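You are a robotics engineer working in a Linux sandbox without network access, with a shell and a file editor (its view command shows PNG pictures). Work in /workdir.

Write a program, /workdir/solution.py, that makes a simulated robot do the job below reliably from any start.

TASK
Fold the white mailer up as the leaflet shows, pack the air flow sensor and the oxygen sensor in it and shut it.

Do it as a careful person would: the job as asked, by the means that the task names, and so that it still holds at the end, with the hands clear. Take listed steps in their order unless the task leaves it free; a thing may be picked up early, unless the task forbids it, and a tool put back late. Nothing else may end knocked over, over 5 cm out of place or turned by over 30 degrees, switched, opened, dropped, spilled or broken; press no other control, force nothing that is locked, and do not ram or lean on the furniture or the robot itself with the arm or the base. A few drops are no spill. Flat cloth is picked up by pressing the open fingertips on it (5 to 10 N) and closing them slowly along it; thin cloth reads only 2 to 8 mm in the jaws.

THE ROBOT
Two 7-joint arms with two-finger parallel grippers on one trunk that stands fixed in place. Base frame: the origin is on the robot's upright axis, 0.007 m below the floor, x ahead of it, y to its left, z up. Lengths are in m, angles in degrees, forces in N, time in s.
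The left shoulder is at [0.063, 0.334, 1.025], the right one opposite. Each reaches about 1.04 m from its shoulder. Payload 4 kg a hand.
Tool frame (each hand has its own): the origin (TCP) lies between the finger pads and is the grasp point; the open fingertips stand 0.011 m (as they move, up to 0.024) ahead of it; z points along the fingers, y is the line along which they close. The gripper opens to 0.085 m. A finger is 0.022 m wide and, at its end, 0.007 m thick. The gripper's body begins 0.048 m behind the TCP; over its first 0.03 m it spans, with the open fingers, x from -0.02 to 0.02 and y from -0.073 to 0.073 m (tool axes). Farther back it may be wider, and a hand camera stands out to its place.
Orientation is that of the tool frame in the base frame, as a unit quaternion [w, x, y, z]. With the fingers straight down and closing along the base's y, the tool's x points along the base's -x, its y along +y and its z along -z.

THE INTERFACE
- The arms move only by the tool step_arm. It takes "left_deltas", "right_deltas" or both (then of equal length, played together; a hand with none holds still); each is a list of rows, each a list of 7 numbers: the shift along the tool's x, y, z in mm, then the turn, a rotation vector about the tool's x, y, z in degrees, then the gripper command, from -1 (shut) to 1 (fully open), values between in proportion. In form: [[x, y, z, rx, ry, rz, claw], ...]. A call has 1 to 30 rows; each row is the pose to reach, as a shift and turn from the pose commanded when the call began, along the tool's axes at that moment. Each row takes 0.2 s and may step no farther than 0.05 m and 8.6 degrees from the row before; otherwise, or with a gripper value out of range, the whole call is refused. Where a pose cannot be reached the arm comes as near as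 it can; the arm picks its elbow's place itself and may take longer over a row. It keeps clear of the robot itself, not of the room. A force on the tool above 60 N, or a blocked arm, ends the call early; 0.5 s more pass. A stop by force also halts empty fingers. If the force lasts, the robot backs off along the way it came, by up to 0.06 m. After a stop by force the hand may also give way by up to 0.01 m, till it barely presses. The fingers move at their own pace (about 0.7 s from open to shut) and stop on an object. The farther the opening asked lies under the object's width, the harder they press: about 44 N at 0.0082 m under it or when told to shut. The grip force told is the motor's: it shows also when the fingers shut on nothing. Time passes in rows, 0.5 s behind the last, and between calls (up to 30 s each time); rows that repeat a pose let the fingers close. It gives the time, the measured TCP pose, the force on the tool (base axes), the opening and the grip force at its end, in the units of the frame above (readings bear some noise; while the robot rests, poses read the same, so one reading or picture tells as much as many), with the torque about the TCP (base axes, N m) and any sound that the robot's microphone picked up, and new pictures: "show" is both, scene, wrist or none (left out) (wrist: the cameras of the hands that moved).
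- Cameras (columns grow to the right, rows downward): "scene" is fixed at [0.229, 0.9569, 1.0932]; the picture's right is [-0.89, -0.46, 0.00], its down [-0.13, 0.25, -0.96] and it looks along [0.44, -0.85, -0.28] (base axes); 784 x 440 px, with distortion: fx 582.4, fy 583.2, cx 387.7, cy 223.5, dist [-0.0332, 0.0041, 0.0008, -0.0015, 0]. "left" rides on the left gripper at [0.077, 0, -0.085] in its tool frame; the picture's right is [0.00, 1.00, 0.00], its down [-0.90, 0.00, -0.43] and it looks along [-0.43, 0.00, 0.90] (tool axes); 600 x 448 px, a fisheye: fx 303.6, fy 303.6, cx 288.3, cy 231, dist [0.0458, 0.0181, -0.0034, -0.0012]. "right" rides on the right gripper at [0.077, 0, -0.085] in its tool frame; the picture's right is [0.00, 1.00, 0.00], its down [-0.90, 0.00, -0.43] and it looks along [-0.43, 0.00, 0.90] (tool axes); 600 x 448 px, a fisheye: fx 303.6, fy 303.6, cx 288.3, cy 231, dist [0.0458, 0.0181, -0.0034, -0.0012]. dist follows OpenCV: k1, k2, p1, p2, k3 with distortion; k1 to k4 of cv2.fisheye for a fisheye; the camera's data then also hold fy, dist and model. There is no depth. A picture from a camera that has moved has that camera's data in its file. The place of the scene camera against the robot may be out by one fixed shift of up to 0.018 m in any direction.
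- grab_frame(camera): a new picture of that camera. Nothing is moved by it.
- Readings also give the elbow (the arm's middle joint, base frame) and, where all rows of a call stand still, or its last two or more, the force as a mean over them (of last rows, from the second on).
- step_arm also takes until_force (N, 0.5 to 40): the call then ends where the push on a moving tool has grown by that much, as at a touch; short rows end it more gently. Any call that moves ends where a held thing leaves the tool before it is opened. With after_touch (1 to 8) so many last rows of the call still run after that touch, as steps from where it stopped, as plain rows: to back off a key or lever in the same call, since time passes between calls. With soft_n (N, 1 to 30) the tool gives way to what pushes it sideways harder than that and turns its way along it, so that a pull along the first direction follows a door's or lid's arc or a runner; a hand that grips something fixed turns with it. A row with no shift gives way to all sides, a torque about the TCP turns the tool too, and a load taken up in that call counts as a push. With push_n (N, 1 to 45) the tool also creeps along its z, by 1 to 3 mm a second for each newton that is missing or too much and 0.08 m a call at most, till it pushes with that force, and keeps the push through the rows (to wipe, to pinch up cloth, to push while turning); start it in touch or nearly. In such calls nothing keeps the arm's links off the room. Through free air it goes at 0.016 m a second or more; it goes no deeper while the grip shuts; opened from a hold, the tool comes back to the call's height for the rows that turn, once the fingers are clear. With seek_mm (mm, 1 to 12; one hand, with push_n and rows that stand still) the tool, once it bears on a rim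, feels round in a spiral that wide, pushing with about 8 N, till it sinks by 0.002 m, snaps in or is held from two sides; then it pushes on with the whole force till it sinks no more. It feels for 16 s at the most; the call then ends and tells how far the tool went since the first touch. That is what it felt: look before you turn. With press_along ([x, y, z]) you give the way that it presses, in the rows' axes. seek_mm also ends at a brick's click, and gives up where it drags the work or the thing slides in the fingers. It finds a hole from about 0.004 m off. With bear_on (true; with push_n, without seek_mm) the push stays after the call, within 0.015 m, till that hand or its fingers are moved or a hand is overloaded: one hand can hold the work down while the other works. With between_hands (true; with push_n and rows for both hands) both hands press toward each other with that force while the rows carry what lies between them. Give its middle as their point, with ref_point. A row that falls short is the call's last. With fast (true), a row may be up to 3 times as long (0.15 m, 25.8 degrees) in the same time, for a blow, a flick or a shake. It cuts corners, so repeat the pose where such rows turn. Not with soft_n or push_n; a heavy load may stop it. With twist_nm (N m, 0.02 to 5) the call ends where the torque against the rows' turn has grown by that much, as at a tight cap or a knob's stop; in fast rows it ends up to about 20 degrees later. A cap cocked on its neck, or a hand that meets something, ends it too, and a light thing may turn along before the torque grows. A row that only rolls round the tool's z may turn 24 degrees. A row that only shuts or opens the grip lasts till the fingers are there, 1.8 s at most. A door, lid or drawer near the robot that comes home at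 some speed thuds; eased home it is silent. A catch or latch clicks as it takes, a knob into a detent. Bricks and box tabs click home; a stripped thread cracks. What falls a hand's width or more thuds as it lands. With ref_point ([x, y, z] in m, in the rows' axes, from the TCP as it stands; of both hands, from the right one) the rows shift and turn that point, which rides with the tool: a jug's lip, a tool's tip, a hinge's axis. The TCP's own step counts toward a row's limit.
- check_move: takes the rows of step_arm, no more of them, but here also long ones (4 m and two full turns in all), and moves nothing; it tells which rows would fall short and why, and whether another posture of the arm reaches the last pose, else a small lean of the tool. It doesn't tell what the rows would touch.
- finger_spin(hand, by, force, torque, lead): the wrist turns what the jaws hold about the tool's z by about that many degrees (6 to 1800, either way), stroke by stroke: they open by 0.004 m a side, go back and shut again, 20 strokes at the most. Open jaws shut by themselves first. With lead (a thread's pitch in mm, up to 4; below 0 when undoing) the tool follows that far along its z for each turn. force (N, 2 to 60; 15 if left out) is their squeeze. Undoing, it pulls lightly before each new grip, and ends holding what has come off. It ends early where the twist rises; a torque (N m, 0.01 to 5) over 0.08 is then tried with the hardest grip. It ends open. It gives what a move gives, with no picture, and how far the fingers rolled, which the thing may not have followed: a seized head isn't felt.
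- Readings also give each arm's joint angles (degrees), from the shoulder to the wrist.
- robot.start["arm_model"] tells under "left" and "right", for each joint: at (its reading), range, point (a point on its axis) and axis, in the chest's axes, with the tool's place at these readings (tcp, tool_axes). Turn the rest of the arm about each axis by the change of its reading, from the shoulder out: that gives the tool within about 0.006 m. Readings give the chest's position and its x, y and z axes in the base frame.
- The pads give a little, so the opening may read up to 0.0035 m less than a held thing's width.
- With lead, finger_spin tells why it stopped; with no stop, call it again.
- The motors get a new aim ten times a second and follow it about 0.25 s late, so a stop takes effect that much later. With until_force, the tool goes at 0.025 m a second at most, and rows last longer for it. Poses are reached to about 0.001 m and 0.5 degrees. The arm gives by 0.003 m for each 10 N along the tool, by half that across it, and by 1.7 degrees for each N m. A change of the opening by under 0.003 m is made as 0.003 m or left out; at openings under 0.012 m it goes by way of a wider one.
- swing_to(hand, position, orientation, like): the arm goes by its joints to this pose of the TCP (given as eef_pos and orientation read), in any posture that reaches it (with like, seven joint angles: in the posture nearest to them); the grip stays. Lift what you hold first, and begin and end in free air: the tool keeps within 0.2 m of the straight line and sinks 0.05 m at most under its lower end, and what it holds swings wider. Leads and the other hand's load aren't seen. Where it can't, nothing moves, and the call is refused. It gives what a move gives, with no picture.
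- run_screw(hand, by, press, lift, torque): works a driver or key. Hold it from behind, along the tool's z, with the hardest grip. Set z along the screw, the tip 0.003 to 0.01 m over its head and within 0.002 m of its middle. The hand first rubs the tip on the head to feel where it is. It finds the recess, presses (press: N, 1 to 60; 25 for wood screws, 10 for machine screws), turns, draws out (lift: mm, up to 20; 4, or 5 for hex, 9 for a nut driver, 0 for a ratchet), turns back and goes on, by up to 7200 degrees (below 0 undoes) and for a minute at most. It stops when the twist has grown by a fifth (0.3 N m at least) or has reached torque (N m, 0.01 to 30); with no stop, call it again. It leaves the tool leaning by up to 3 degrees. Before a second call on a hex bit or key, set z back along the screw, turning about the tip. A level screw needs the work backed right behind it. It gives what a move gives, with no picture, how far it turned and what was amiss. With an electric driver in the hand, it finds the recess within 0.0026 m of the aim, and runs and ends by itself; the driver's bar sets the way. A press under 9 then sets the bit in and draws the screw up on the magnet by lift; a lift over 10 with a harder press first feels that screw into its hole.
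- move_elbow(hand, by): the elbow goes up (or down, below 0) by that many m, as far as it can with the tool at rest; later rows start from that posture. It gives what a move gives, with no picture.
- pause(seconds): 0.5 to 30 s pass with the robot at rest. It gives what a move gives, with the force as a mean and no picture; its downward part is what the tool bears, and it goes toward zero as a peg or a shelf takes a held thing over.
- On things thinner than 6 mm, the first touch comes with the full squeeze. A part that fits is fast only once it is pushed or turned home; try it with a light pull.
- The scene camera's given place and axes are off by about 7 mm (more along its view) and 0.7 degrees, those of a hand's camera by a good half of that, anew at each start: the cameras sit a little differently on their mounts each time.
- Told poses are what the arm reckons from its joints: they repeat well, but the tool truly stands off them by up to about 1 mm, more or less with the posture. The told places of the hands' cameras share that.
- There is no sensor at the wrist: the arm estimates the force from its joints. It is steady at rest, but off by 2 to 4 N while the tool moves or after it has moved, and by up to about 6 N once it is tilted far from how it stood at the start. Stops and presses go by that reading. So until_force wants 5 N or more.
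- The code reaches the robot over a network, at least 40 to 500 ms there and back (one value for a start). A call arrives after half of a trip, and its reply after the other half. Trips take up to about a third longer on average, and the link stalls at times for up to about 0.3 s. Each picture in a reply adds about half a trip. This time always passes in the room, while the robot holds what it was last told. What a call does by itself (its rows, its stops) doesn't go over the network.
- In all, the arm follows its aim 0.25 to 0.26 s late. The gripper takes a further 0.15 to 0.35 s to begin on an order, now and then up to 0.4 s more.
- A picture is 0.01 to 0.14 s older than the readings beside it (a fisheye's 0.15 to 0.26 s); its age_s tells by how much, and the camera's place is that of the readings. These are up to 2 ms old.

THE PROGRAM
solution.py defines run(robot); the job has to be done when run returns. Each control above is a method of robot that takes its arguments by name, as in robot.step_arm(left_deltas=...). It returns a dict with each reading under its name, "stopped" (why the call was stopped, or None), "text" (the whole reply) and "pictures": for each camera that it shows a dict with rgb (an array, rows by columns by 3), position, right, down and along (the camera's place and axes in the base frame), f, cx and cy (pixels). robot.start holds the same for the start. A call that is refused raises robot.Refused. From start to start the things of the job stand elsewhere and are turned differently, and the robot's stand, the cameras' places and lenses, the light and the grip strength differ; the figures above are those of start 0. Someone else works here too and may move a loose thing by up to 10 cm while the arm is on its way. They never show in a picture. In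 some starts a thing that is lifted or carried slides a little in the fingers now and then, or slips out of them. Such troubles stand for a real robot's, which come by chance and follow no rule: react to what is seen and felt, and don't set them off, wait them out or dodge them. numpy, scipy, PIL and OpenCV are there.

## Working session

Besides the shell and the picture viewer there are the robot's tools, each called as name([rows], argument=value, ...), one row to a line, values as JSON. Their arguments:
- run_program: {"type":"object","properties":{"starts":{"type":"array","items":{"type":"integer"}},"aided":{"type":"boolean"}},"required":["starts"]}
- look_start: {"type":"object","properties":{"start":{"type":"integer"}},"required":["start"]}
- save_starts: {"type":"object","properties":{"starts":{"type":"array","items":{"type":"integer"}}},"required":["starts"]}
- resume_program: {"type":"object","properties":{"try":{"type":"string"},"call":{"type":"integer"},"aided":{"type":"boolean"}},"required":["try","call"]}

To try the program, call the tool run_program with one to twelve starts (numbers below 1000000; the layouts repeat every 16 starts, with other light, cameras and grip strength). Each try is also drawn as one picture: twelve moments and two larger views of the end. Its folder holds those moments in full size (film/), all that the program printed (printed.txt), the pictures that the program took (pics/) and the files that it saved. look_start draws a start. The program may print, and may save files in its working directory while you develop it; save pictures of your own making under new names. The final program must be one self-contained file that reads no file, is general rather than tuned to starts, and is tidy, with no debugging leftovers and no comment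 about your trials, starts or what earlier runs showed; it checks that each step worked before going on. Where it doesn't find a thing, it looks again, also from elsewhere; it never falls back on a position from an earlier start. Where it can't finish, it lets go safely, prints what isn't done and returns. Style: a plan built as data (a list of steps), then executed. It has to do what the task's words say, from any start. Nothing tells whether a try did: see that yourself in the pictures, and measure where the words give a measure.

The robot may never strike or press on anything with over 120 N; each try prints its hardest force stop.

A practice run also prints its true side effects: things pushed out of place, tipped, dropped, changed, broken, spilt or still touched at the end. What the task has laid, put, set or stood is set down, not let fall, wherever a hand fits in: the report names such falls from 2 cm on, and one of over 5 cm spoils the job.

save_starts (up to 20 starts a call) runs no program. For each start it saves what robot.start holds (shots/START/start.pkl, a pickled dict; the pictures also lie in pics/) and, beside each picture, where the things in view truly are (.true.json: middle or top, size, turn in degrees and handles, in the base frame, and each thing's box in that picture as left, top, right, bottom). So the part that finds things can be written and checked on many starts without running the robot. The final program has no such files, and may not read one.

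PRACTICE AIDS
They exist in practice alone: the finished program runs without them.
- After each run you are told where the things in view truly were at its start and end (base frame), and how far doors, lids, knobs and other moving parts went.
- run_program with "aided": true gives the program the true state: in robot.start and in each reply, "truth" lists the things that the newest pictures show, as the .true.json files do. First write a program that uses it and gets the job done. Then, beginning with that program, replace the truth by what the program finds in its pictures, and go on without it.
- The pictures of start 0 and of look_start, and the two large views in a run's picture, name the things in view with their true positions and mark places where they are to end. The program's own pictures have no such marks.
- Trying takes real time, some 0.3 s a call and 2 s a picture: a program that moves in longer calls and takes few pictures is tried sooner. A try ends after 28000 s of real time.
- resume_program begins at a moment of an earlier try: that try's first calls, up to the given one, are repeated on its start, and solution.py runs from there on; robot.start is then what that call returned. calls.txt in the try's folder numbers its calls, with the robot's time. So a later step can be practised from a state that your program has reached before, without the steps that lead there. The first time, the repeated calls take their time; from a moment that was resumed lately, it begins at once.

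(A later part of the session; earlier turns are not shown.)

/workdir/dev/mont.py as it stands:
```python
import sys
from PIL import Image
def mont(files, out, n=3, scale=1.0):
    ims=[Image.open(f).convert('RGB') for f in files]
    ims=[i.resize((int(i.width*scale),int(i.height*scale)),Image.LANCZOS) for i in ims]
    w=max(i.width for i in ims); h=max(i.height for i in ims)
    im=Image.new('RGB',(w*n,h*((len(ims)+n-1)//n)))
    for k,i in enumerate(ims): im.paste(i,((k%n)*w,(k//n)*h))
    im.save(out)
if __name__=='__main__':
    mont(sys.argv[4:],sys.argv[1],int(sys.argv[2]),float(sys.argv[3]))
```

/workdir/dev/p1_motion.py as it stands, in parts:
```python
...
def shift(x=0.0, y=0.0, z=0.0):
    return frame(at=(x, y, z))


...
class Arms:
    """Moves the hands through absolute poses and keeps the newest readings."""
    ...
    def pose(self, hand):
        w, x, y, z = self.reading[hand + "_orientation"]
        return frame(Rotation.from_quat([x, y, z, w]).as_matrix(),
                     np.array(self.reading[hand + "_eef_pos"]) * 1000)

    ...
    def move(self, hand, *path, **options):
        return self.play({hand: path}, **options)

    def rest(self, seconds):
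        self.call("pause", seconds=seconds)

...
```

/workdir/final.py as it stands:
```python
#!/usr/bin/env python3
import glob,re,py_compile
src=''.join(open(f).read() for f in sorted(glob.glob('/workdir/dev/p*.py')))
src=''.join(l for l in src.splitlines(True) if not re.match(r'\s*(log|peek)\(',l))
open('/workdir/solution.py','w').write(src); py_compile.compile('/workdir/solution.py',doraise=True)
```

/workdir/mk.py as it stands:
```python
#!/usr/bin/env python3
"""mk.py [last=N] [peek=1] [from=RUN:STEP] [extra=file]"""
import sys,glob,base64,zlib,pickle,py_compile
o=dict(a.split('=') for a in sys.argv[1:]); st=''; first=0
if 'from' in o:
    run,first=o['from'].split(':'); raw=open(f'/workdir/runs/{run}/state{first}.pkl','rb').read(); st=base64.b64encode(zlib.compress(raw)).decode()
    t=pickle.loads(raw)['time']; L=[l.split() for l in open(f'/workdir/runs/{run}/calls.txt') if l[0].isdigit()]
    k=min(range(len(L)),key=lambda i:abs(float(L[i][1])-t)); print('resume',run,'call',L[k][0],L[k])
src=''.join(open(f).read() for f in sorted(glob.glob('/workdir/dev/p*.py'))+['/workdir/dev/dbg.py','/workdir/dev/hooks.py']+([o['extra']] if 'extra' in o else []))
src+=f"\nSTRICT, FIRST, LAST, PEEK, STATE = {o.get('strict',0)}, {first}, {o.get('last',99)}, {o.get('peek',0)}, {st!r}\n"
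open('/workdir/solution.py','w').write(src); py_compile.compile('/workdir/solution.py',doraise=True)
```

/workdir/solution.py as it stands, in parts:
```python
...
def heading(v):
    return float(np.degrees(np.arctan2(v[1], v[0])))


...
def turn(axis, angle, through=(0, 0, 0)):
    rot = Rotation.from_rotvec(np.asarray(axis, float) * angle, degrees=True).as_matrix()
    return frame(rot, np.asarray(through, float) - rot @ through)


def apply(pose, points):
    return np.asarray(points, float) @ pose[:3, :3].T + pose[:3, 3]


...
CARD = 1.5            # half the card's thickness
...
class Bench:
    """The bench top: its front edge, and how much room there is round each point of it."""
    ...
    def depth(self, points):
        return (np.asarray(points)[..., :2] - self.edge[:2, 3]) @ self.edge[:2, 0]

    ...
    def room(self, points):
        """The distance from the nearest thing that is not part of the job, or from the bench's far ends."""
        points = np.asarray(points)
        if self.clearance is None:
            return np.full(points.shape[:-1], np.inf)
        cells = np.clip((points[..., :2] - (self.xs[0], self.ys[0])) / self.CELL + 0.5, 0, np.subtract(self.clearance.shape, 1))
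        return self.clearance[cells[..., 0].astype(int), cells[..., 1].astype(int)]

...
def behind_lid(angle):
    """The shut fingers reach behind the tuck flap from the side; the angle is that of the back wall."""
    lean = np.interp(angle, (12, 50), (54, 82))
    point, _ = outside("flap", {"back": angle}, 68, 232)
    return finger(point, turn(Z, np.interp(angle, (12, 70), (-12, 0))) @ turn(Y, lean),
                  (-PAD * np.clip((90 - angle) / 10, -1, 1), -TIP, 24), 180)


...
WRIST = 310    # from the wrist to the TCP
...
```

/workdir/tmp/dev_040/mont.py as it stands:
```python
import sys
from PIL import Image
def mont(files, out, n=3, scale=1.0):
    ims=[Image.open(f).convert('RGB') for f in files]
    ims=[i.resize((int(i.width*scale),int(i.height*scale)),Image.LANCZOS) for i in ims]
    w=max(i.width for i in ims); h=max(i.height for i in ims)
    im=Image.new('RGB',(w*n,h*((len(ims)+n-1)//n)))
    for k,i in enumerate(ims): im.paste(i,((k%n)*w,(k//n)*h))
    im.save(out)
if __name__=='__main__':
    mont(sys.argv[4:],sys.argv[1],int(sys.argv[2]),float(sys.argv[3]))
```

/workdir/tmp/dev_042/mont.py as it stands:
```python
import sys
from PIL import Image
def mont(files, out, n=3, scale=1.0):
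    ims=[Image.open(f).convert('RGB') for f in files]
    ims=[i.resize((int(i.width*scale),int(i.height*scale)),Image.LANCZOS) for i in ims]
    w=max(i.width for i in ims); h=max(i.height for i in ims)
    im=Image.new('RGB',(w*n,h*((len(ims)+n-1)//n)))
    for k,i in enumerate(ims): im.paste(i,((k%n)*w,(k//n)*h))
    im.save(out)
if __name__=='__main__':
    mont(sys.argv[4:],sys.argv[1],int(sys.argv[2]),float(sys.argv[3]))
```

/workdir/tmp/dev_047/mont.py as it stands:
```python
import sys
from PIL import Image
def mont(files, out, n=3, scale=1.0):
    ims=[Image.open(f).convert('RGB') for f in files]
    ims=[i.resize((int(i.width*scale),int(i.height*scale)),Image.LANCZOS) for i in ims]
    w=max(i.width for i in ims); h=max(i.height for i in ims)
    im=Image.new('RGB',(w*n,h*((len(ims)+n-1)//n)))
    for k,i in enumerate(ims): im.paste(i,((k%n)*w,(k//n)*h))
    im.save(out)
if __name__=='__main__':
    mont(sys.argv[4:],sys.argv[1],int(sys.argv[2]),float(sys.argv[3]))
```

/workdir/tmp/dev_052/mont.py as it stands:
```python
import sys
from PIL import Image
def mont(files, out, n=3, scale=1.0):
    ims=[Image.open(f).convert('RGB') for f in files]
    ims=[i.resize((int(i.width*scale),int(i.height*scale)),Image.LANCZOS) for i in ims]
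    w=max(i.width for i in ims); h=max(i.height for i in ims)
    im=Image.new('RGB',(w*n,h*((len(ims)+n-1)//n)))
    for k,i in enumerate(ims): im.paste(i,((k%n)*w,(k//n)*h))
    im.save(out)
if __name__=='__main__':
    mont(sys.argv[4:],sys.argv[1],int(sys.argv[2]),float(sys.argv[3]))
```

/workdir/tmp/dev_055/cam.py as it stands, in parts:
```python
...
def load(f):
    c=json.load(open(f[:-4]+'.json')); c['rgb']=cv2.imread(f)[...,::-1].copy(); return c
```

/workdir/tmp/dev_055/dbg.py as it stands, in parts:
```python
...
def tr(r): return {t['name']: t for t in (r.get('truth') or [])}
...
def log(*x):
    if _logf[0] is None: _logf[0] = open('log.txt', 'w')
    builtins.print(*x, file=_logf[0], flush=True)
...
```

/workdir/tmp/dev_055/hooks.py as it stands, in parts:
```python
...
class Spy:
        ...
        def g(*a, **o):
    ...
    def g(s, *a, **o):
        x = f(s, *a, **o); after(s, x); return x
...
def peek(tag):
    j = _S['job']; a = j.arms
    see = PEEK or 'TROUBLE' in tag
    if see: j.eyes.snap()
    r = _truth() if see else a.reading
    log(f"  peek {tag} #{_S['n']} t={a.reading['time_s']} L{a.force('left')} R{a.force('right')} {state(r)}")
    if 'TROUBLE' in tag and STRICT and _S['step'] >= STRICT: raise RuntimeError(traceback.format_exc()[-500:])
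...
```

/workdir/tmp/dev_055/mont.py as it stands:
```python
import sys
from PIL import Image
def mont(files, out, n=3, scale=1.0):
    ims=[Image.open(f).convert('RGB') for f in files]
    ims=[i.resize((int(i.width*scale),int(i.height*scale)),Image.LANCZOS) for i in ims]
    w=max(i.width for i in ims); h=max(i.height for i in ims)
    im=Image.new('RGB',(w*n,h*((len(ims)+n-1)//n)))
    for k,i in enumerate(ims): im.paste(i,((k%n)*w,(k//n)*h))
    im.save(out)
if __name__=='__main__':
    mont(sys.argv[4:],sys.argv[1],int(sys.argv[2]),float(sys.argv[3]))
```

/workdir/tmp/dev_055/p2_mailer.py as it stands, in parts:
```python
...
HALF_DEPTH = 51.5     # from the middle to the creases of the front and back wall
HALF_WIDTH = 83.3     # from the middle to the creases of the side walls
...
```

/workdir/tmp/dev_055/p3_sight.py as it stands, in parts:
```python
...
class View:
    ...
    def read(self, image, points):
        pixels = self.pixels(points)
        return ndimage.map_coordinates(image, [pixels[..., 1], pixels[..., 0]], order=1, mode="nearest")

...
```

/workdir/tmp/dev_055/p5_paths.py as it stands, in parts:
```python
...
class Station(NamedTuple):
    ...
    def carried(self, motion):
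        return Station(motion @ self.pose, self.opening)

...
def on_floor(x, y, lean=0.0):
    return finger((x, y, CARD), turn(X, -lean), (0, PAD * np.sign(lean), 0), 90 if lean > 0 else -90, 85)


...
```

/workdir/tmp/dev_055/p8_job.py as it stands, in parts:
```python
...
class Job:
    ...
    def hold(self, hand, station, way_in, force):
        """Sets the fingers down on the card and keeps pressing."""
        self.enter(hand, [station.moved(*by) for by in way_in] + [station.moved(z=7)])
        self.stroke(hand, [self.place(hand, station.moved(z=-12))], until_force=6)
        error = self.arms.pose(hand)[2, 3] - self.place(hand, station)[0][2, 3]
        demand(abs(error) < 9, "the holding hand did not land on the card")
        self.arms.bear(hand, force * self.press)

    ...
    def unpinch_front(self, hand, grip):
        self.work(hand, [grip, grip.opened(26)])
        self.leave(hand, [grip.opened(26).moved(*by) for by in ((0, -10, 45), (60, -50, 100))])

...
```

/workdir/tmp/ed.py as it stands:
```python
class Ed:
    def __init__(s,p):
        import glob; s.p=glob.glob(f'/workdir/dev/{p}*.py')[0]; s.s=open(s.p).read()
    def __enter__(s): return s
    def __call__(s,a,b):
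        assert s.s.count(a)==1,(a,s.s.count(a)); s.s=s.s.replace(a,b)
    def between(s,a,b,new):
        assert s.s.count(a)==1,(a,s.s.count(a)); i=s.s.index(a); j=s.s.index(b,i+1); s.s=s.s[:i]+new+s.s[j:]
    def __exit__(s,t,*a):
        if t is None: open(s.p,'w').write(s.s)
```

```bash
cd /workdir; cat runs/057*/log.txt; python3 dev/mont.py tmp/m.png 2 0.8 $(ls runs/057*/pics/*.png | grep -v /000_ | tail -3) runs/056_start2001/pics/147_right.png
```

```text
box [579.2   2.6 780.7] -90.8 t15 F=76 Lo=3 Lt=6 Li=6
white mailer [0.579, 0.002, 0.788] None
white mailer tuck flap [0.814, -0.001, 0.781] [0.788, -0.001, 0.781]
white mailer right lid wing [0.738, -0.09, 0.807] [0.737, -0.069, 0.802]
white mailer lid [0.739, 0.0, 0.783] [0.689, 0.001, 0.785]
white mailer left inner wall [0.58, 0.174, 0.753] [0.58, 0.146, 0.753]
left [520.6  45.6 810. ] [ 21.4 -25.2 -94.4] 2.9 [-0.9  0.2  0.7]
right [ 816.6 -106.   757.8] [ 16.4  79.3 -58.6] 0.0 [2.  3.3 3.8]
```

View /workdir/tmp/m.png

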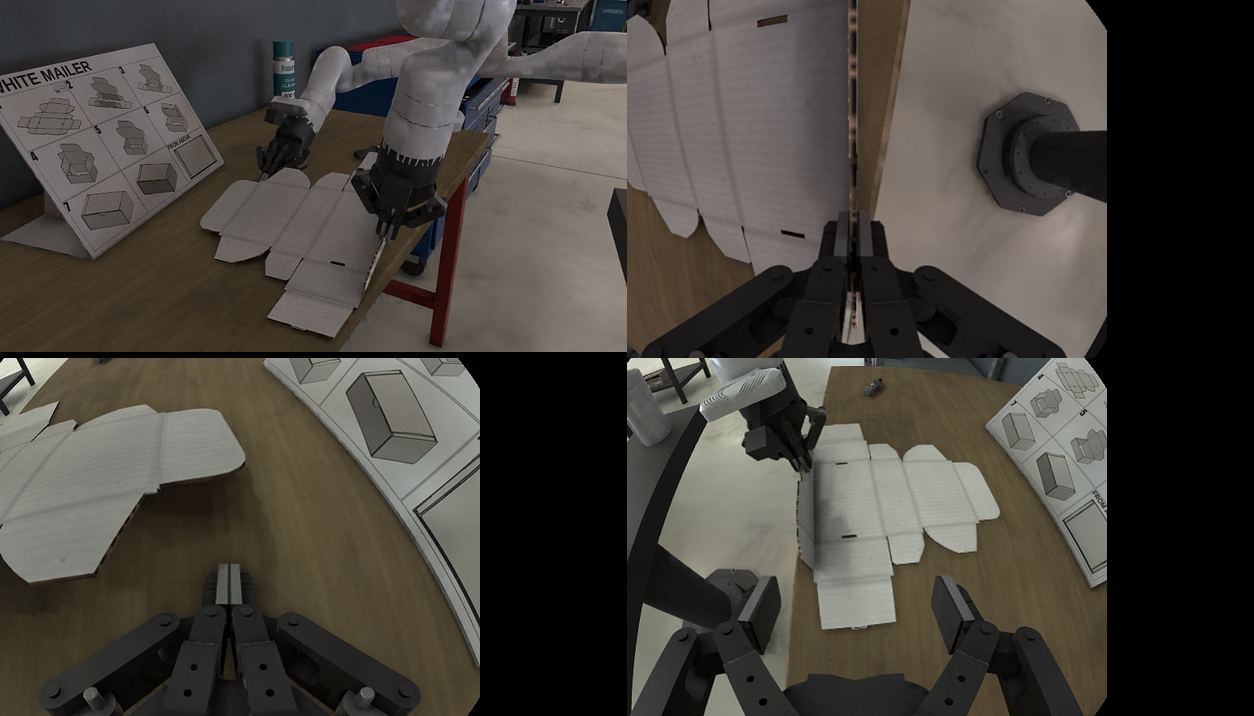

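resume_program(try="056_start2001", call=126, aided=true)

```text
start 2001: the program ran to its end; ended at 218 s after 3 calls; force stops 0; side effects: return box front is still touched; return box right dust is still touched; picture: runs/058_start2001/film.png
truly, at the start (base frame, m): white mailer middle [0.625, -0.139, 0.751], turned 21.0 degrees; air flow sensor middle [0.682, -0.414, 0.759], turned -133.0 degrees; white mailer inside top [0.623, -0.136, 0.752], turned 21.0 degrees; oxygen sensor middle [0.851, 0.069, 0.76], turned -122.0 degrees; white mailer tuck flap middle [0.539, 0.079, 0.751], turned to -0.0 degrees (shut 90.0, open 0.0); white mailer lid middle [0.567, 0.009, 0.751], turned to -0.0 degrees (shut 90.0, open 0.0); white mailer left front ear middle [0.558, -0.25, 0.751], turned to -0.0 degrees (shut 90.0, open 0.0); white mailer right lid wing middle [0.653, 0.043, 0.751], turned to 0.0 degrees (shut 90.0, open 0.0); white mailer left lid wing middle [0.48, -0.024, 0.751], turned to 0.0 degrees (shut 90.0, open 0.0); white mailer left inner wall middle [0.461, -0.204, 0.751], turned to -0.0 degrees (shut 90.0, open 0.0); white mailer left wall top middle [0.49, -0.192, 0.751], turned to -0.0 degrees (shut 90.0, open 0.0); white mailer left outer wall middle [0.52, -0.18, 0.751], turned to -0.0 degrees (shut 90.0, open 0.0); white mailer back wall middle [0.595, -0.064, 0.751], turned to -0.0 degrees (shut 90.0, open 0.0); white mailer front wall middle [0.654, -0.214, 0.751], turned to 0.0 degrees (shut 90.0, open 0.0); white mailer right back ear middle [0.691, -0.028, 0.751], turned to 0.0 degrees (shut 90.0, open 0.0); white mailer left back ear middle [0.501, -0.103, 0.751], turned to 0.0 degrees (shut 90.0, open 0.0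)
truly, at the end (base frame, m): white mailer middle [0.579, -0.002, 0.767], turned -90.0 degrees; air flow sensor middle [0.682, -0.414, 0.759], turned -133.0 degrees; white mailer inside top [0.582, -0.002, 0.77], turned -90.0 degrees; oxygen sensor middle [0.686, 0.376, 0.76], turned -121.0 degrees; white mailer front wall middle [0.516, -0.001, 0.779], turned to 80.2 degrees (shut 90.0, open 0.0); white mailer left front ear middle [0.517, 0.101, 0.776], turned to -0.1 degrees (shut 90.0, open 0.0); white mailer right lid wing middle [0.73, -0.094, 0.818], turned to 2.9 degrees (shut 90.0, open 0.0); white mailer tuck flap middle [0.802, -0.001, 0.838], turned to -0.0 degrees (shut 90.0, open 0.0); white mailer left outer wall middle [0.579, 0.111, 0.766], turned to 0.9 degrees (shut 90.0, open 0.0); white mailer lid middle [0.731, -0.001, 0.815], turned to 0.2 degrees (shut 90.0, open 0.0); white mailer left wall top middle [0.579, 0.143, 0.766], turned to 1.3 degrees (shut 90.0, open 0.0); white mailer right front ear middle [0.517, -0.104, 0.779], turned to 0.0 degrees (shut 90.0, open 0.0); white mailer back wall middle [0.656, -0.001, 0.791], turned to 1.4 degrees (shut 90.0, open 0.0); white mailer left back ear middle [0.654, 0.101, 0.789], turned to 0.4 degrees (shut 90.0, open 0.0); white mailer left inner wall middle [0.578, 0.175, 0.767], turned to 1.3 degrees (shut 90.0, open 0.0); white mailer right back ear middle [0.654, -0.104, 0.792], turned to 0.1 degrees (shut 90.0, open 0.0)
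truly, parts that move: white mailer tuck flap turns from 90 (shut) to 0 (open) degrees: -0 at the start, -0 to -0 on the way, -0 at the end; white mailer lid turns from 90 (shut) to 0 (open) degrees: -0 at the start, -0 to 0.2 on the way, 0.2 at the end; white mailer left front ear turns from 90 (shut) to 0 (open) degrees: -0 at the start, -0.1 to -0 on the way, -0.1 at the end; white mailer right lid wing turns from 90 (shut) to 0 (open) degrees: 0 at the start, 0 to 2.9 on the way, 2.9 at the end; white mailer left lid wing turns from 90 (shut) to 0 (open) degrees: 0 at the start, 0 to 0 on the way, 0 at the end; white mailer left inner wall turns from 90 (shut) to 0 (open) degrees: -0 at the start, -0 to 5.5 on the way, 1.3 at the end; white mailer left wall top turns from 90 (shut) to 0 (open) degrees: -0 at the start, -0 to 6.1 on the way, 1.3 at the end; white mailer left outer wall turns from 90 (shut) to 0 (open) degrees: -0 at the start, -0 to 2.6 on the way, 0.9 at the end
```

```bash
cd /workdir; cat runs/058*/log.txt; python3 dev/mont.py tmp/m.png 2 0.8 $(ls runs/058*/pics/*.png | grep -v /000_ | tail -3) runs/056_start2001/pics/170_right.png
```

```text
box [575.3  -0.9 778.2] -90.6 t16 F=80 B=1 Lo=1 Lt=1 Li=1 wR=3
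white mailer [0.579, -0.002, 0.767] None
white mailer tuck flap [0.802, -0.001, 0.838] [0.778, -0.001, 0.83]
white mailer right lid wing [0.73, -0.094, 0.818] [0.729, -0.073, 0.816]
white mailer lid [0.731, -0.001, 0.815] [0.683, -0.001, 0.8]
white mailer left inner wall [0.578, 0.175, 0.767] [0.579, 0.147, 0.766]
left [520.6  34.6 780.9] [ 22.1   0.5 -97.5] 25.9 [-2.3  1.2  0.5]
right [816.  -56.8 757.8] [ 16.3  79.3 -58.8] 0.0 [ 1.8 -0.6  2.4]
```

View /workdir/tmp/m.png

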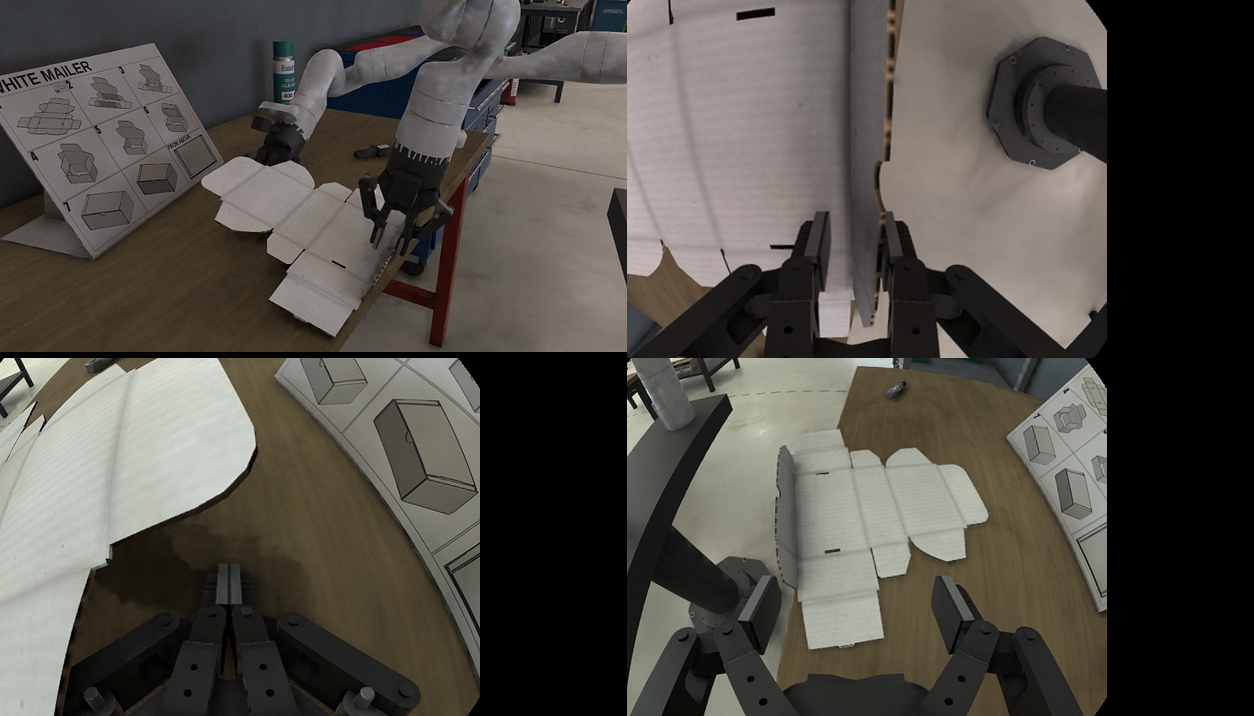

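resume_program(try="056_start2001", call=127, aided=true)

```text
start 2001: the program ran to its end; ended at 221 s after 3 calls; force stops 0; side effects: none; picture: runs/059_start2001/film.png
truly, at the start (base frame, m): white mailer middle [0.625, -0.139, 0.751], turned 21.0 degrees; air flow sensor middle [0.682, -0.414, 0.759], turned -133.0 degrees; white mailer inside top [0.623, -0.136, 0.752], turned 21.0 degrees; oxygen sensor middle [0.851, 0.069, 0.76], turned -122.0 degrees; white mailer tuck flap middle [0.539, 0.079, 0.751], turned to -0.0 degrees (shut 90.0, open 0.0); white mailer lid middle [0.567, 0.009, 0.751], turned to -0.0 degrees (shut 90.0, open 0.0); white mailer left front ear middle [0.558, -0.25, 0.751], turned to -0.0 degrees (shut 90.0, open 0.0); white mailer right lid wing middle [0.653, 0.043, 0.751], turned to 0.0 degrees (shut 90.0, open 0.0); white mailer left lid wing middle [0.48, -0.024, 0.751], turned to 0.0 degrees (shut 90.0, open 0.0); white mailer left inner wall middle [0.461, -0.204, 0.751], turned to -0.0 degrees (shut 90.0, open 0.0); white mailer left wall top middle [0.49, -0.192, 0.751], turned to -0.0 degrees (shut 90.0, open 0.0); white mailer left outer wall middle [0.52, -0.18, 0.751], turned to -0.0 degrees (shut 90.0, open 0.0); white mailer back wall middle [0.595, -0.064, 0.751], turned to -0.0 degrees (shut 90.0, open 0.0); white mailer front wall middle [0.654, -0.214, 0.751], turned to 0.0 degrees (shut 90.0, open 0.0); white mailer right back ear middle [0.691, -0.028, 0.751], turned to 0.0 degrees (shut 90.0, open 0.0); white mailer left back ear middle [0.501, -0.103, 0.751], turned to 0.0 degrees (shut 90.0, open 0.0)
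truly, at the end (base frame, m): white mailer middle [0.533, -0.028, 0.751], turned -80.0 degrees; air flow sensor middle [0.682, -0.414, 0.759], turned -133.0 degrees; white mailer inside top [0.537, -0.027, 0.753], turned -80.0 degrees; oxygen sensor middle [0.686, 0.376, 0.76], turned -121.0 degrees; white mailer tuck flap middle [0.764, 0.012, 0.751], turned to -0.1 degrees (shut 90.0, open 0.0); white mailer right lid wing middle [0.706, -0.092, 0.752], turned to 1.1 degrees (shut 90.0, open 0.0); white mailer lid middle [0.69, 0.0, 0.751], turned to 0.2 degrees (shut 90.0, open 0.0); white mailer right back ear middle [0.628, -0.115, 0.751], turned to 0.0 degrees (shut 90.0, open 0.0); white mailer left inner wall middle [0.503, 0.146, 0.752], turned to 1.1 degrees (shut 90.0, open 0.0); white mailer back wall middle [0.612, -0.014, 0.751], turned to 0.0 degrees (shut 90.0, open 0.0); white mailer left lid wing middle [0.674, 0.091, 0.751], turned to 0.2 degrees (shut 90.0, open 0.0); white mailer left wall top middle [0.508, 0.115, 0.751], turned to 1.0 degrees (shut 90.0, open 0.0); white mailer left back ear middle [0.593, 0.087, 0.751], turned to 0.4 degrees (shut 90.0, open 0.0); white mailer left outer wall middle [0.513, 0.083, 0.751], turned to 0.1 degrees (shut 90.0, open 0.0); leaflet middle [1.049, -0.001, 0.882], turned -84.0 degrees; white mailer left front ear middle [0.458, 0.064, 0.778], turned to -0.1 degrees (shut 90.0, open 0.0)
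truly, parts that move: white mailer tuck flap turns from 90 (shut) to 0 (open) degrees: -0 at the start, -0.1 to -0 on the way, -0.1 at the end; white mailer lid turns from 90 (shut) to 0 (open) degrees: -0 at the start, -0 to 0.2 on the way, 0.2 at the end; white mailer left front ear turns from 90 (shut) to 0 (open) degrees: -0 at the start, -0.1 to -0 on the way, -0.1 at the end; white mailer right lid wing turns from 90 (shut) to 0 (open) degrees: 0 at the start, 0 to 2.9 on the way, 1.1 at the end; white mailer left lid wing turns from 90 (shut) to 0 (open) degrees: 0 at the start, 0 to 0.2 on the way, 0.2 at the end; white mailer left inner wall turns from 90 (shut) to 0 (open) degrees: -0 at the start, -0 to 5.5 on the way, 1.1 at the end; white mailer left wall top turns from 90 (shut) to 0 (open) degrees: -0 at the start, -0 to 6.1 on the way, 1 at the end; white mailer left outer wall turns from 90 (shut) to 0 (open) degrees: -0 at the start, -0 to 2.6 on the way, 0.1 at the end
```

```bash
cd /workdir; cat runs/059*/log.txt; python3 dev/mont.py tmp/m.png 3 0.6 $(ls runs/059*/pics/*.png | grep -v /000_ | tail -3)
```

```text
box [532.5 -27.8 750.9] -80.2 t0 Lt=1 Li=1 wR=1
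white mailer [0.533, -0.028, 0.751] None
white mailer tuck flap [0.764, 0.012, 0.751] [0.739, 0.008, 0.751]
white mailer right lid wing [0.706, -0.092, 0.752] [0.7, -0.072, 0.751]
white mailer left lid wing [0.674, 0.091, 0.751] [0.676, 0.07, 0.751]
white mailer lid [0.69, 0.0, 0.751] [0.641, -0.009, 0.751]
white mailer left inner wall [0.503, 0.146, 0.752] [0.507, 0.118, 0.751]
left [578.3 215.2 926.1] [  0.6 -81.9 -57.4] 85.3 [-1.3  1.3 -1. ]
right [816.  -56.6 757.8] [ 16.3  79.3 -58.8] 0.0 [ 1.7 -0.3  2.8]
```

View /workdir/tmp/m.png

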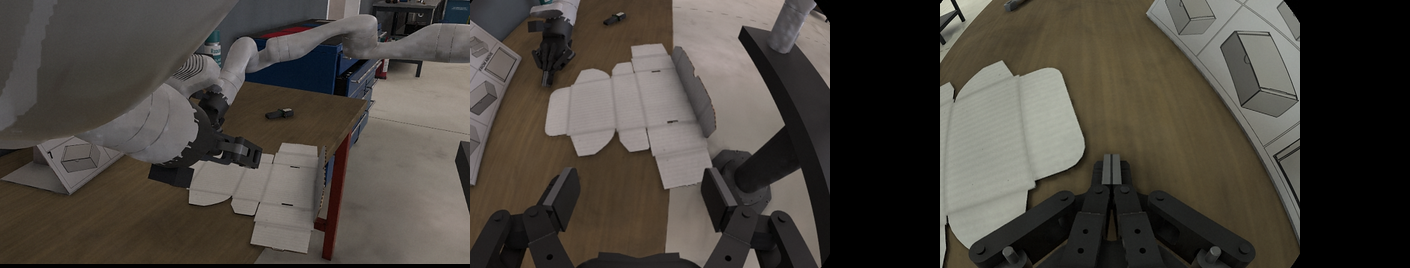

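```bash
cd /workdir; cat > tmp/x_peek2.py <<'EOF'
def run(robot):
    a = Arms(robot); p0 = a.pose('left')
    def see(tag):
        T = {}
        for c in ('scene',):
            T.update(tr(robot.grab_frame(camera=c)))
        m = T['white mailer']; g = lambda n, k: T.get('white mailer ' + n, {}).get(k)
        log(tag, a.reading['time_s'], m['centre'], m['yaw'], m['tilt'], 'F', g('front wall', 'now'), g('front wall', 'pivot'), 'wing', g('right lid wing', 'centre'), 'flap', g('tuck flap', 'centre'))
    see(0); a.rest(2); see(0)
    for k in range(1, 10):
        a.move('left', shift(-10 * k / 9, 0, 5 * k) @ p0); see(k)
    for k in range(3):
        a.rest(2); see('rest')
EOF
./mk.py extra=tmp/x_peek2.py; python3 - <<'EOF'
import json,glob
for s in range(16):
    for f in sorted(glob.glob(f'/workdir/shots/{s}/pics/*.true.json')):
        d=json.load(open(f)); d=d if isinstance(d,list) else d.get('things',d)
        L=[t for t in d if t['name']=='leaflet']
        if L: print(s,{k:v for k,v in L[0].items() if k in('centre','size','yaw','tilt')}); break
EOF
```

```text
(no output)
```

resume_program(try="056_start2001", call=126, aided=true)

```text
start 2001: the program ran to its end; ended at 237 s after 27 calls; force stops 0; side effects: none; picture: runs/060_start2001/film.png
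truly, at the start (base frame, m): white mailer middle [0.625, -0.139, 0.751], turned 21.0 degrees; air flow sensor middle [0.682, -0.414, 0.759], turned -133.0 degrees; white mailer inside top [0.623, -0.136, 0.752], turned 21.0 degrees; oxygen sensor middle [0.851, 0.069, 0.76], turned -122.0 degrees; white mailer tuck flap middle [0.539, 0.079, 0.751], turned to -0.0 degrees (shut 90.0, open 0.0); white mailer lid middle [0.567, 0.009, 0.751], turned to -0.0 degrees (shut 90.0, open 0.0); white mailer left front ear middle [0.558, -0.25, 0.751], turned to -0.0 degrees (shut 90.0, open 0.0); white mailer right lid wing middle [0.653, 0.043, 0.751], turned to 0.0 degrees (shut 90.0, open 0.0); white mailer left lid wing middle [0.48, -0.024, 0.751], turned to 0.0 degrees (shut 90.0, open 0.0); white mailer left inner wall middle [0.461, -0.204, 0.751], turned to -0.0 degrees (shut 90.0, open 0.0); white mailer left wall top middle [0.49, -0.192, 0.751], turned to -0.0 degrees (shut 90.0, open 0.0); white mailer left outer wall middle [0.52, -0.18, 0.751], turned to -0.0 degrees (shut 90.0, open 0.0); white mailer back wall middle [0.595, -0.064, 0.751], turned to -0.0 degrees (shut 90.0, open 0.0); white mailer front wall middle [0.654, -0.214, 0.751], turned to 0.0 degrees (shut 90.0, open 0.0); white mailer right back ear middle [0.691, -0.028, 0.751], turned to 0.0 degrees (shut 90.0, open 0.0); white mailer left back ear middle [0.501, -0.103, 0.751], turned to 0.0 degrees (shut 90.0, open 0.0)
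truly, at the end (base frame, m): white mailer middle [0.533, -0.031, 0.751], turned -80.0 degrees; air flow sensor middle [0.682, -0.414, 0.759], turned -133.0 degrees; white mailer inside top [0.537, -0.03, 0.753], turned -80.0 degrees; oxygen sensor middle [0.686, 0.376, 0.76], turned -121.0 degrees; white mailer left front ear middle [0.458, 0.06, 0.778], turned to -0.1 degrees (shut 90.0, open 0.0); white mailer tuck flap middle [0.764, 0.012, 0.752], turned to 0.1 degrees (shut 90.0, open 0.0); white mailer front wall middle [0.476, -0.041, 0.779], turned to 77.2 degrees (shut 90.0, open 0.0); white mailer left outer wall middle [0.512, 0.08, 0.751], turned to 0.0 degrees (shut 90.0, open 0.0); white mailer right lid wing middle [0.707, -0.093, 0.752], turned to 1.1 degrees (shut 90.0, open 0.0); white mailer left wall top middle [0.507, 0.112, 0.751], turned to 1.0 degrees (shut 90.0, open 0.0); white mailer left back ear middle [0.592, 0.085, 0.751], turned to 0.4 degrees (shut 90.0, open 0.0); white mailer left inner wall middle [0.501, 0.143, 0.752], turned to 1.1 degrees (shut 90.0, open 0.0); white mailer lid middle [0.69, -0.002, 0.751], turned to 0.2 degrees (shut 90.0, open 0.0); white mailer back wall middle [0.612, -0.016, 0.751], turned to 0.1 degrees (shut 90.0, open 0.0); white mailer right back ear middle [0.629, -0.117, 0.751], turned to 0.0 degrees (shut 90.0, open 0.0); white mailer right front ear middle [0.495, -0.142, 0.778], turned to 0.0 degrees (shut 90.0, open 0.0)
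truly, parts that move: white mailer tuck flap turns from 90 (shut) to 0 (open) degrees: -0 at the start, -0 to 0.1 on the way, 0.1 at the end; white mailer lid turns from 90 (shut) to 0 (open) degrees: -0 at the start, -0 to 0.3 on the way, 0.2 at the end; white mailer left front ear turns from 90 (shut) to 0 (open) degrees: -0 at the start, -0.1 to -0 on the way, -0.1 at the end; white mailer right lid wing turns from 90 (shut) to 0 (open) degrees: 0 at the start, 0 to 2.9 on the way, 1.1 at the end; white mailer left lid wing turns from 90 (shut) to 0 (open) degrees: 0 at the start, 0 to 0 on the way, 0 at the end; white mailer left inner wall turns from 90 (shut) to 0 (open) degrees: -0 at the start, -0 to 5.5 on the way, 1.1 at the end; white mailer left wall top turns from 90 (shut) to 0 (open) degrees: -0 at the start, -0 to 6.1 on the way, 1 at the end; white mailer left outer wall turns from 90 (shut) to 0 (open) degrees: -0 at the start, -0 to 2.6 on the way, 0 at the end
```

```bash
cd /workdir; cat runs/060*/log.txt
```

```text
0 217.9 [0.579, -0.002, 0.767] -90.0 16 F 80.2 [0.529, -0.002, 0.753] wing [0.73, -0.094, 0.818] flap [0.802, -0.001, 0.838]
0 220.6 [0.579, -0.002, 0.767] -90.0 16 F 80.2 [0.529, -0.002, 0.753] wing [0.73, -0.094, 0.818] flap [0.802, -0.001, 0.838]
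1 221.5 [0.577, -0.003, 0.769] -90.0 15 F 79.9 [0.528, -0.003, 0.756] wing [0.73, -0.094, 0.818] flap [0.803, -0.001, 0.834]
2 222.4 [0.577, -0.004, 0.77] -90.0 14 F 79.4 [0.527, -0.004, 0.758] wing [0.73, -0.095, 0.818] flap [0.803, -0.001, 0.831]
3 223.3 [0.576, -0.004, 0.772] -90.0 14 F 79.2 [0.526, -0.005, 0.76] wing [0.731, -0.095, 0.818] flap [0.804, -0.001, 0.829]
4 224.2 [0.576, -0.005, 0.772] -90.0 13 F 79.1 [0.525, -0.006, 0.761] wing [0.731, -0.095, 0.818] flap [0.804, -0.001, 0.828]
5 225.2 [0.576, -0.005, 0.772] -90.0 14 F 78.9 [0.526, -0.006, 0.76] wing [0.731, -0.095, 0.818] flap [0.804, -0.001, 0.829]
6 226.1 [0.571, -0.014, 0.768] -87.0 15 F 77.4 [0.521, -0.017, 0.755] wing [0.729, -0.095, 0.818] flap [0.796, 0.003, 0.832]
7 227.0 [0.533, -0.031, 0.751] -80.0 0 F 77.2 [0.482, -0.04, 0.751] wing [0.707, -0.093, 0.752] flap [0.764, 0.012, 0.752]
8 227.9 [0.533, -0.031, 0.751] -80.0 0 F 77.2 [0.482, -0.04, 0.751] wing [0.707, -0.093, 0.752] flap [0.764, 0.012, 0.752]
9 228.8 [0.533, -0.031, 0.751] -80.0 0 F 77.2 [0.482, -0.04, 0.751] wing [0.707, -0.093, 0.752] flap [0.764, 0.012, 0.752]
rest 231.5 [0.533, -0.031, 0.751] -80.0 0 F 77.2 [0.482, -0.04, 0.751] wing [0.707, -0.093, 0.752] flap [0.764, 0.012, 0.752]
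rest 234.2 [0.533, -0.031, 0.751] -80.0 0 F 77.2 [0.482, -0.04, 0.751] wing [0.707, -0.093, 0.752] flap [0.764, 0.012, 0.752]
rest 236.9 [0.533, -0.031, 0.751] -80.0 0 F 77.2 [0.482, -0.04, 0.751] wing [0.707, -0.093, 0.752] flap [0.764, 0.012, 0.752]
```

```bash
cd /workdir; ./final.py; python3 - <<'EOF'
import glob,pickle,numpy as np
from solution import *
seen={}
for d in sorted(glob.glob('runs/0[45]*_start*'))[::-1]:
    s=int(d.split('start')[1])
    try: st=pickle.load(open(d+'/state10.pkl','rb'))
    except Exception: continue
    e=st['bench'][0]; site=st['job'].get('site')
    if site is None: continue
    m=st['mailer'][0]; b=Bench(e)
    seen.setdefault(s%16,[]).append((s,e[0,3],heading(e[:,0]),site[0,3],b.depth(apply(site,[(-204,-46,0),(-141,-53,0),(141,-53,0),(204,-46,0)])).min(),m[0,3]-site[0,3],m[1,3],heading(m[:,0])+90,
       np.linalg.norm(apply(site@behind_lid(10).pose,(0,0,-WRIST))-(63,-334,1025))))
for k in sorted(seen):
    v=np.array(seen[k]); print(k,len(v),'edge %.0f slant %.1f site %.0f margin %.0f'%tuple(v[0,1:5]),'reach %.0f'%v[0,8],'shift',np.round(v[:4,5:8]).astype(int).tolist())
EOF
```

```text
0 1 edge 443 slant 5.8 site 555 margin 44 reach 678 shift [[-3, 2, 0]]
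1 1 edge 515 slant -6.2 site 577 margin -6 reach 699 shift [[-4, -1, 1]]
2 1 edge 418 slant -1.2 site 555 margin 81 reach 678 shift [[0, -1, 0]]
8 1 edge 410 slant 3.2 site 550 margin 79 reach 674 shift [[-1, 1, 0]]
9 1 edge 460 slant -5.0 site 555 margin 30 reach 678 shift [[5, 1, 0]]
10 1 edge 450 slant 1.8 site 555 margin 48 reach 678 shift [[-3, 0, 0]]
11 1 edge 434 slant 3.6 site 555 margin 59 reach 678 shift [[-3, 1, 0]]
12 2 edge 417 slant 2.4 site 555 margin 79 reach 678 shift [[2, 0, 0], [0, 1, 0]]
13 1 edge 431 slant -4.8 site 555 margin 59 reach 679 shift [[-2, 0, 0]]
14 1 edge 490 slant 0.2 site 555 margin 12 reach 679 shift [[-5, 1, 0]]
15 1 edge 462 slant -6.2 site 555 margin 25 reach 679 shift [[-2, 0, 0]]
```

```bash
cd /workdir; cat > tmp/t30.py <<'EOF'
import glob,pickle,numpy as np,sys
sys.path.insert(0,'/workdir')
from solution import *
seen={}
for d in sorted(glob.glob('runs/0*_start*'))[::-1]:
    s=int(d.split('start')[1])
    try: st=pickle.load(open(d+'/state8.pkl','rb'))
    except Exception: continue
    e=st['bench'][0]
    if np.shape(e)==(4,4): seen.setdefault(s%16,(e,d,st))
for k in sorted(seen):
    e,d,st=seen[k]; b=Bench(e); b.clearance=st['bench'][1].astype(float)
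    site=shift(np.clip(555, e[0, 3] + 62, e[0, 3] + 140), 0, e[2, 3] + CARD) @ turn(Z, -90)
    print(k,d[5:8],'edge %.0f slant %.1f site %.0f'%(e[0,3],heading(e[:,0]),site[0,3]),'margins',b.depth(apply(site,[(-204,-46,0),(204,-46,0)])).round(),'reach %.0f'%np.linalg.norm(apply(site@behind_lid(10).pose,(0,0,-WRIST))-(63,-334,1025)),'room',b.room(apply(site,[(0,260,0),(120,280,0),(250,280,0)])))
EOF
python3 tmp/t30.py; ls runs | cut -c1-3 | uniq -c | tr '\n' ' '; ls shots | tr '\n' ' '
```

```text
0 052 edge 443 slant 5.8 site 555 margins [86. 45.] reach 678 room [ 99. 187. 212.]
1 052 edge 515 slant -6.2 site 577 margins [-6. 38.] reach 699 room [112. 104. 121.]
2 052 edge 418 slant -1.2 site 555 margins [87. 95.] reach 678 room [80. 60. 73.]
3 047 edge 442 slant -6.4 site 555 margins [44. 89.] reach 678 room [108.  72.  56.]
4 047 edge 531 slant 6.2 site 593 margins [38. -6.] reach 716 room [104. 116. 208.]
5 047 edge 415 slant -5.0 site 555 margins [ 76. 111.] reach 677 room [53. 32. 32.]
6 047 edge 439 slant -2.0 site 555 margins [63. 77.] reach 678 room [ 88.  64. 122.]
7 047 edge 432 slant -4.2 site 555 margins [62. 92.] reach 677 room [40. 12.  8.]
8 052 edge 410 slant 3.2 site 550 margins [105.  82.] reach 674 room [ 77. 141. 231.]
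9 052 edge 460 slant -5.0 site 555 margins [31. 67.] reach 678 room [ 52.  54. 144.]
10 052 edge 450 slant 1.8 site 555 margins [65. 53.] reach 678 room [ 89.  92. 120.]
11 052 edge 434 slant 3.6 site 555 margins [88. 62.] reach 678 room [92. 76. 76.]
12 052 edge 417 slant 2.4 site 555 margins [100.  83.] reach 678 room [64. 55. 64.]
13 052 edge 431 slant -4.8 site 555 margins [61. 95.] reach 679 room [108.  76.  78.]
14 052 edge 490 slant 0.2 site 555 margins [20. 18.] reach 679 room [128. 104. 100.]
15 052 edge 462 slant -6.2 site 555 margins [25. 69.] reach 679 room [132. 103.  88.]
      1 002       1 003       1 004       1 005       1 006       1 007       1 008       1 009       1 010       3 011       4 012       1 013       1 014       4 015       1 016       1 017       1 018       1 019       1 020       1 021       1 022       1 023       1 024       1 025       1 026       1 027       1 028       4 029       3 030       1 031       1 032       1 033       1 034       1 035       1 036       1 037       1 038       1 039       8 040       1 041       9 042       1 043      12 044       1 045       1 046      12 047       1 048       1 049       1 050       1 051      12 052       1 053       1 054      12 055      12 056       1 057       1 058       1 059       1 060 0 1 10 11 12 13 14 15 2 3 4 5 6 7 8 9 
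```

```bash
cd /workdir; cat > tmp/e_site.py <<'EOF'
exec(open('/workdir/tmp/ed.py').read())
with Ed('p8') as r:
    r('''    def raise_back(self):
''','''    def choose_site(self):
        """Straight ahead, with the floor's front left corner well on the bench, since the tilted blank rests on it."""
        bench = self.eyes.bench
        ahead = bench.edge[0, 3]
        skew = min(heading(bench.edge[:, 0]), 0) if ahead > 470 else 0    # keeps a far lid within the right arm's reach
        site = shift(min(555, ahead + 140), 0, bench.height + CARD) @ turn(Z, skew - 90)
        return shift(max(20 - bench.depth(apply(site, (-HALF_WIDTH, -HALF_DEPTH, 0))), 0)) @ site

    def raise_back(self):
''')
    r('''        edge = self.eyes.bench.edge
        self.site = shift(np.clip(555, edge[0, 3] + 62, edge[0, 3] + 140), 0, edge[2, 3] + CARD) @ turn(Z, -90)
''','''        self.site = self.choose_site()
''')
    r('''        self.unpinch_front("left", grip)
        self.hold("left", on_floor(0, -12)''','''        self.unpinch_front("left", grip.carried(turn(X, 13, (0, -HALF_DEPTH, 0))))    # as the blank now leans on the hand
        peek('released')
        self.hold("left", on_floor(0, -12)''')
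EOF
python3 tmp/e_site.py; ./mk.py last=10 peek=1
```

```text
(no output)
```

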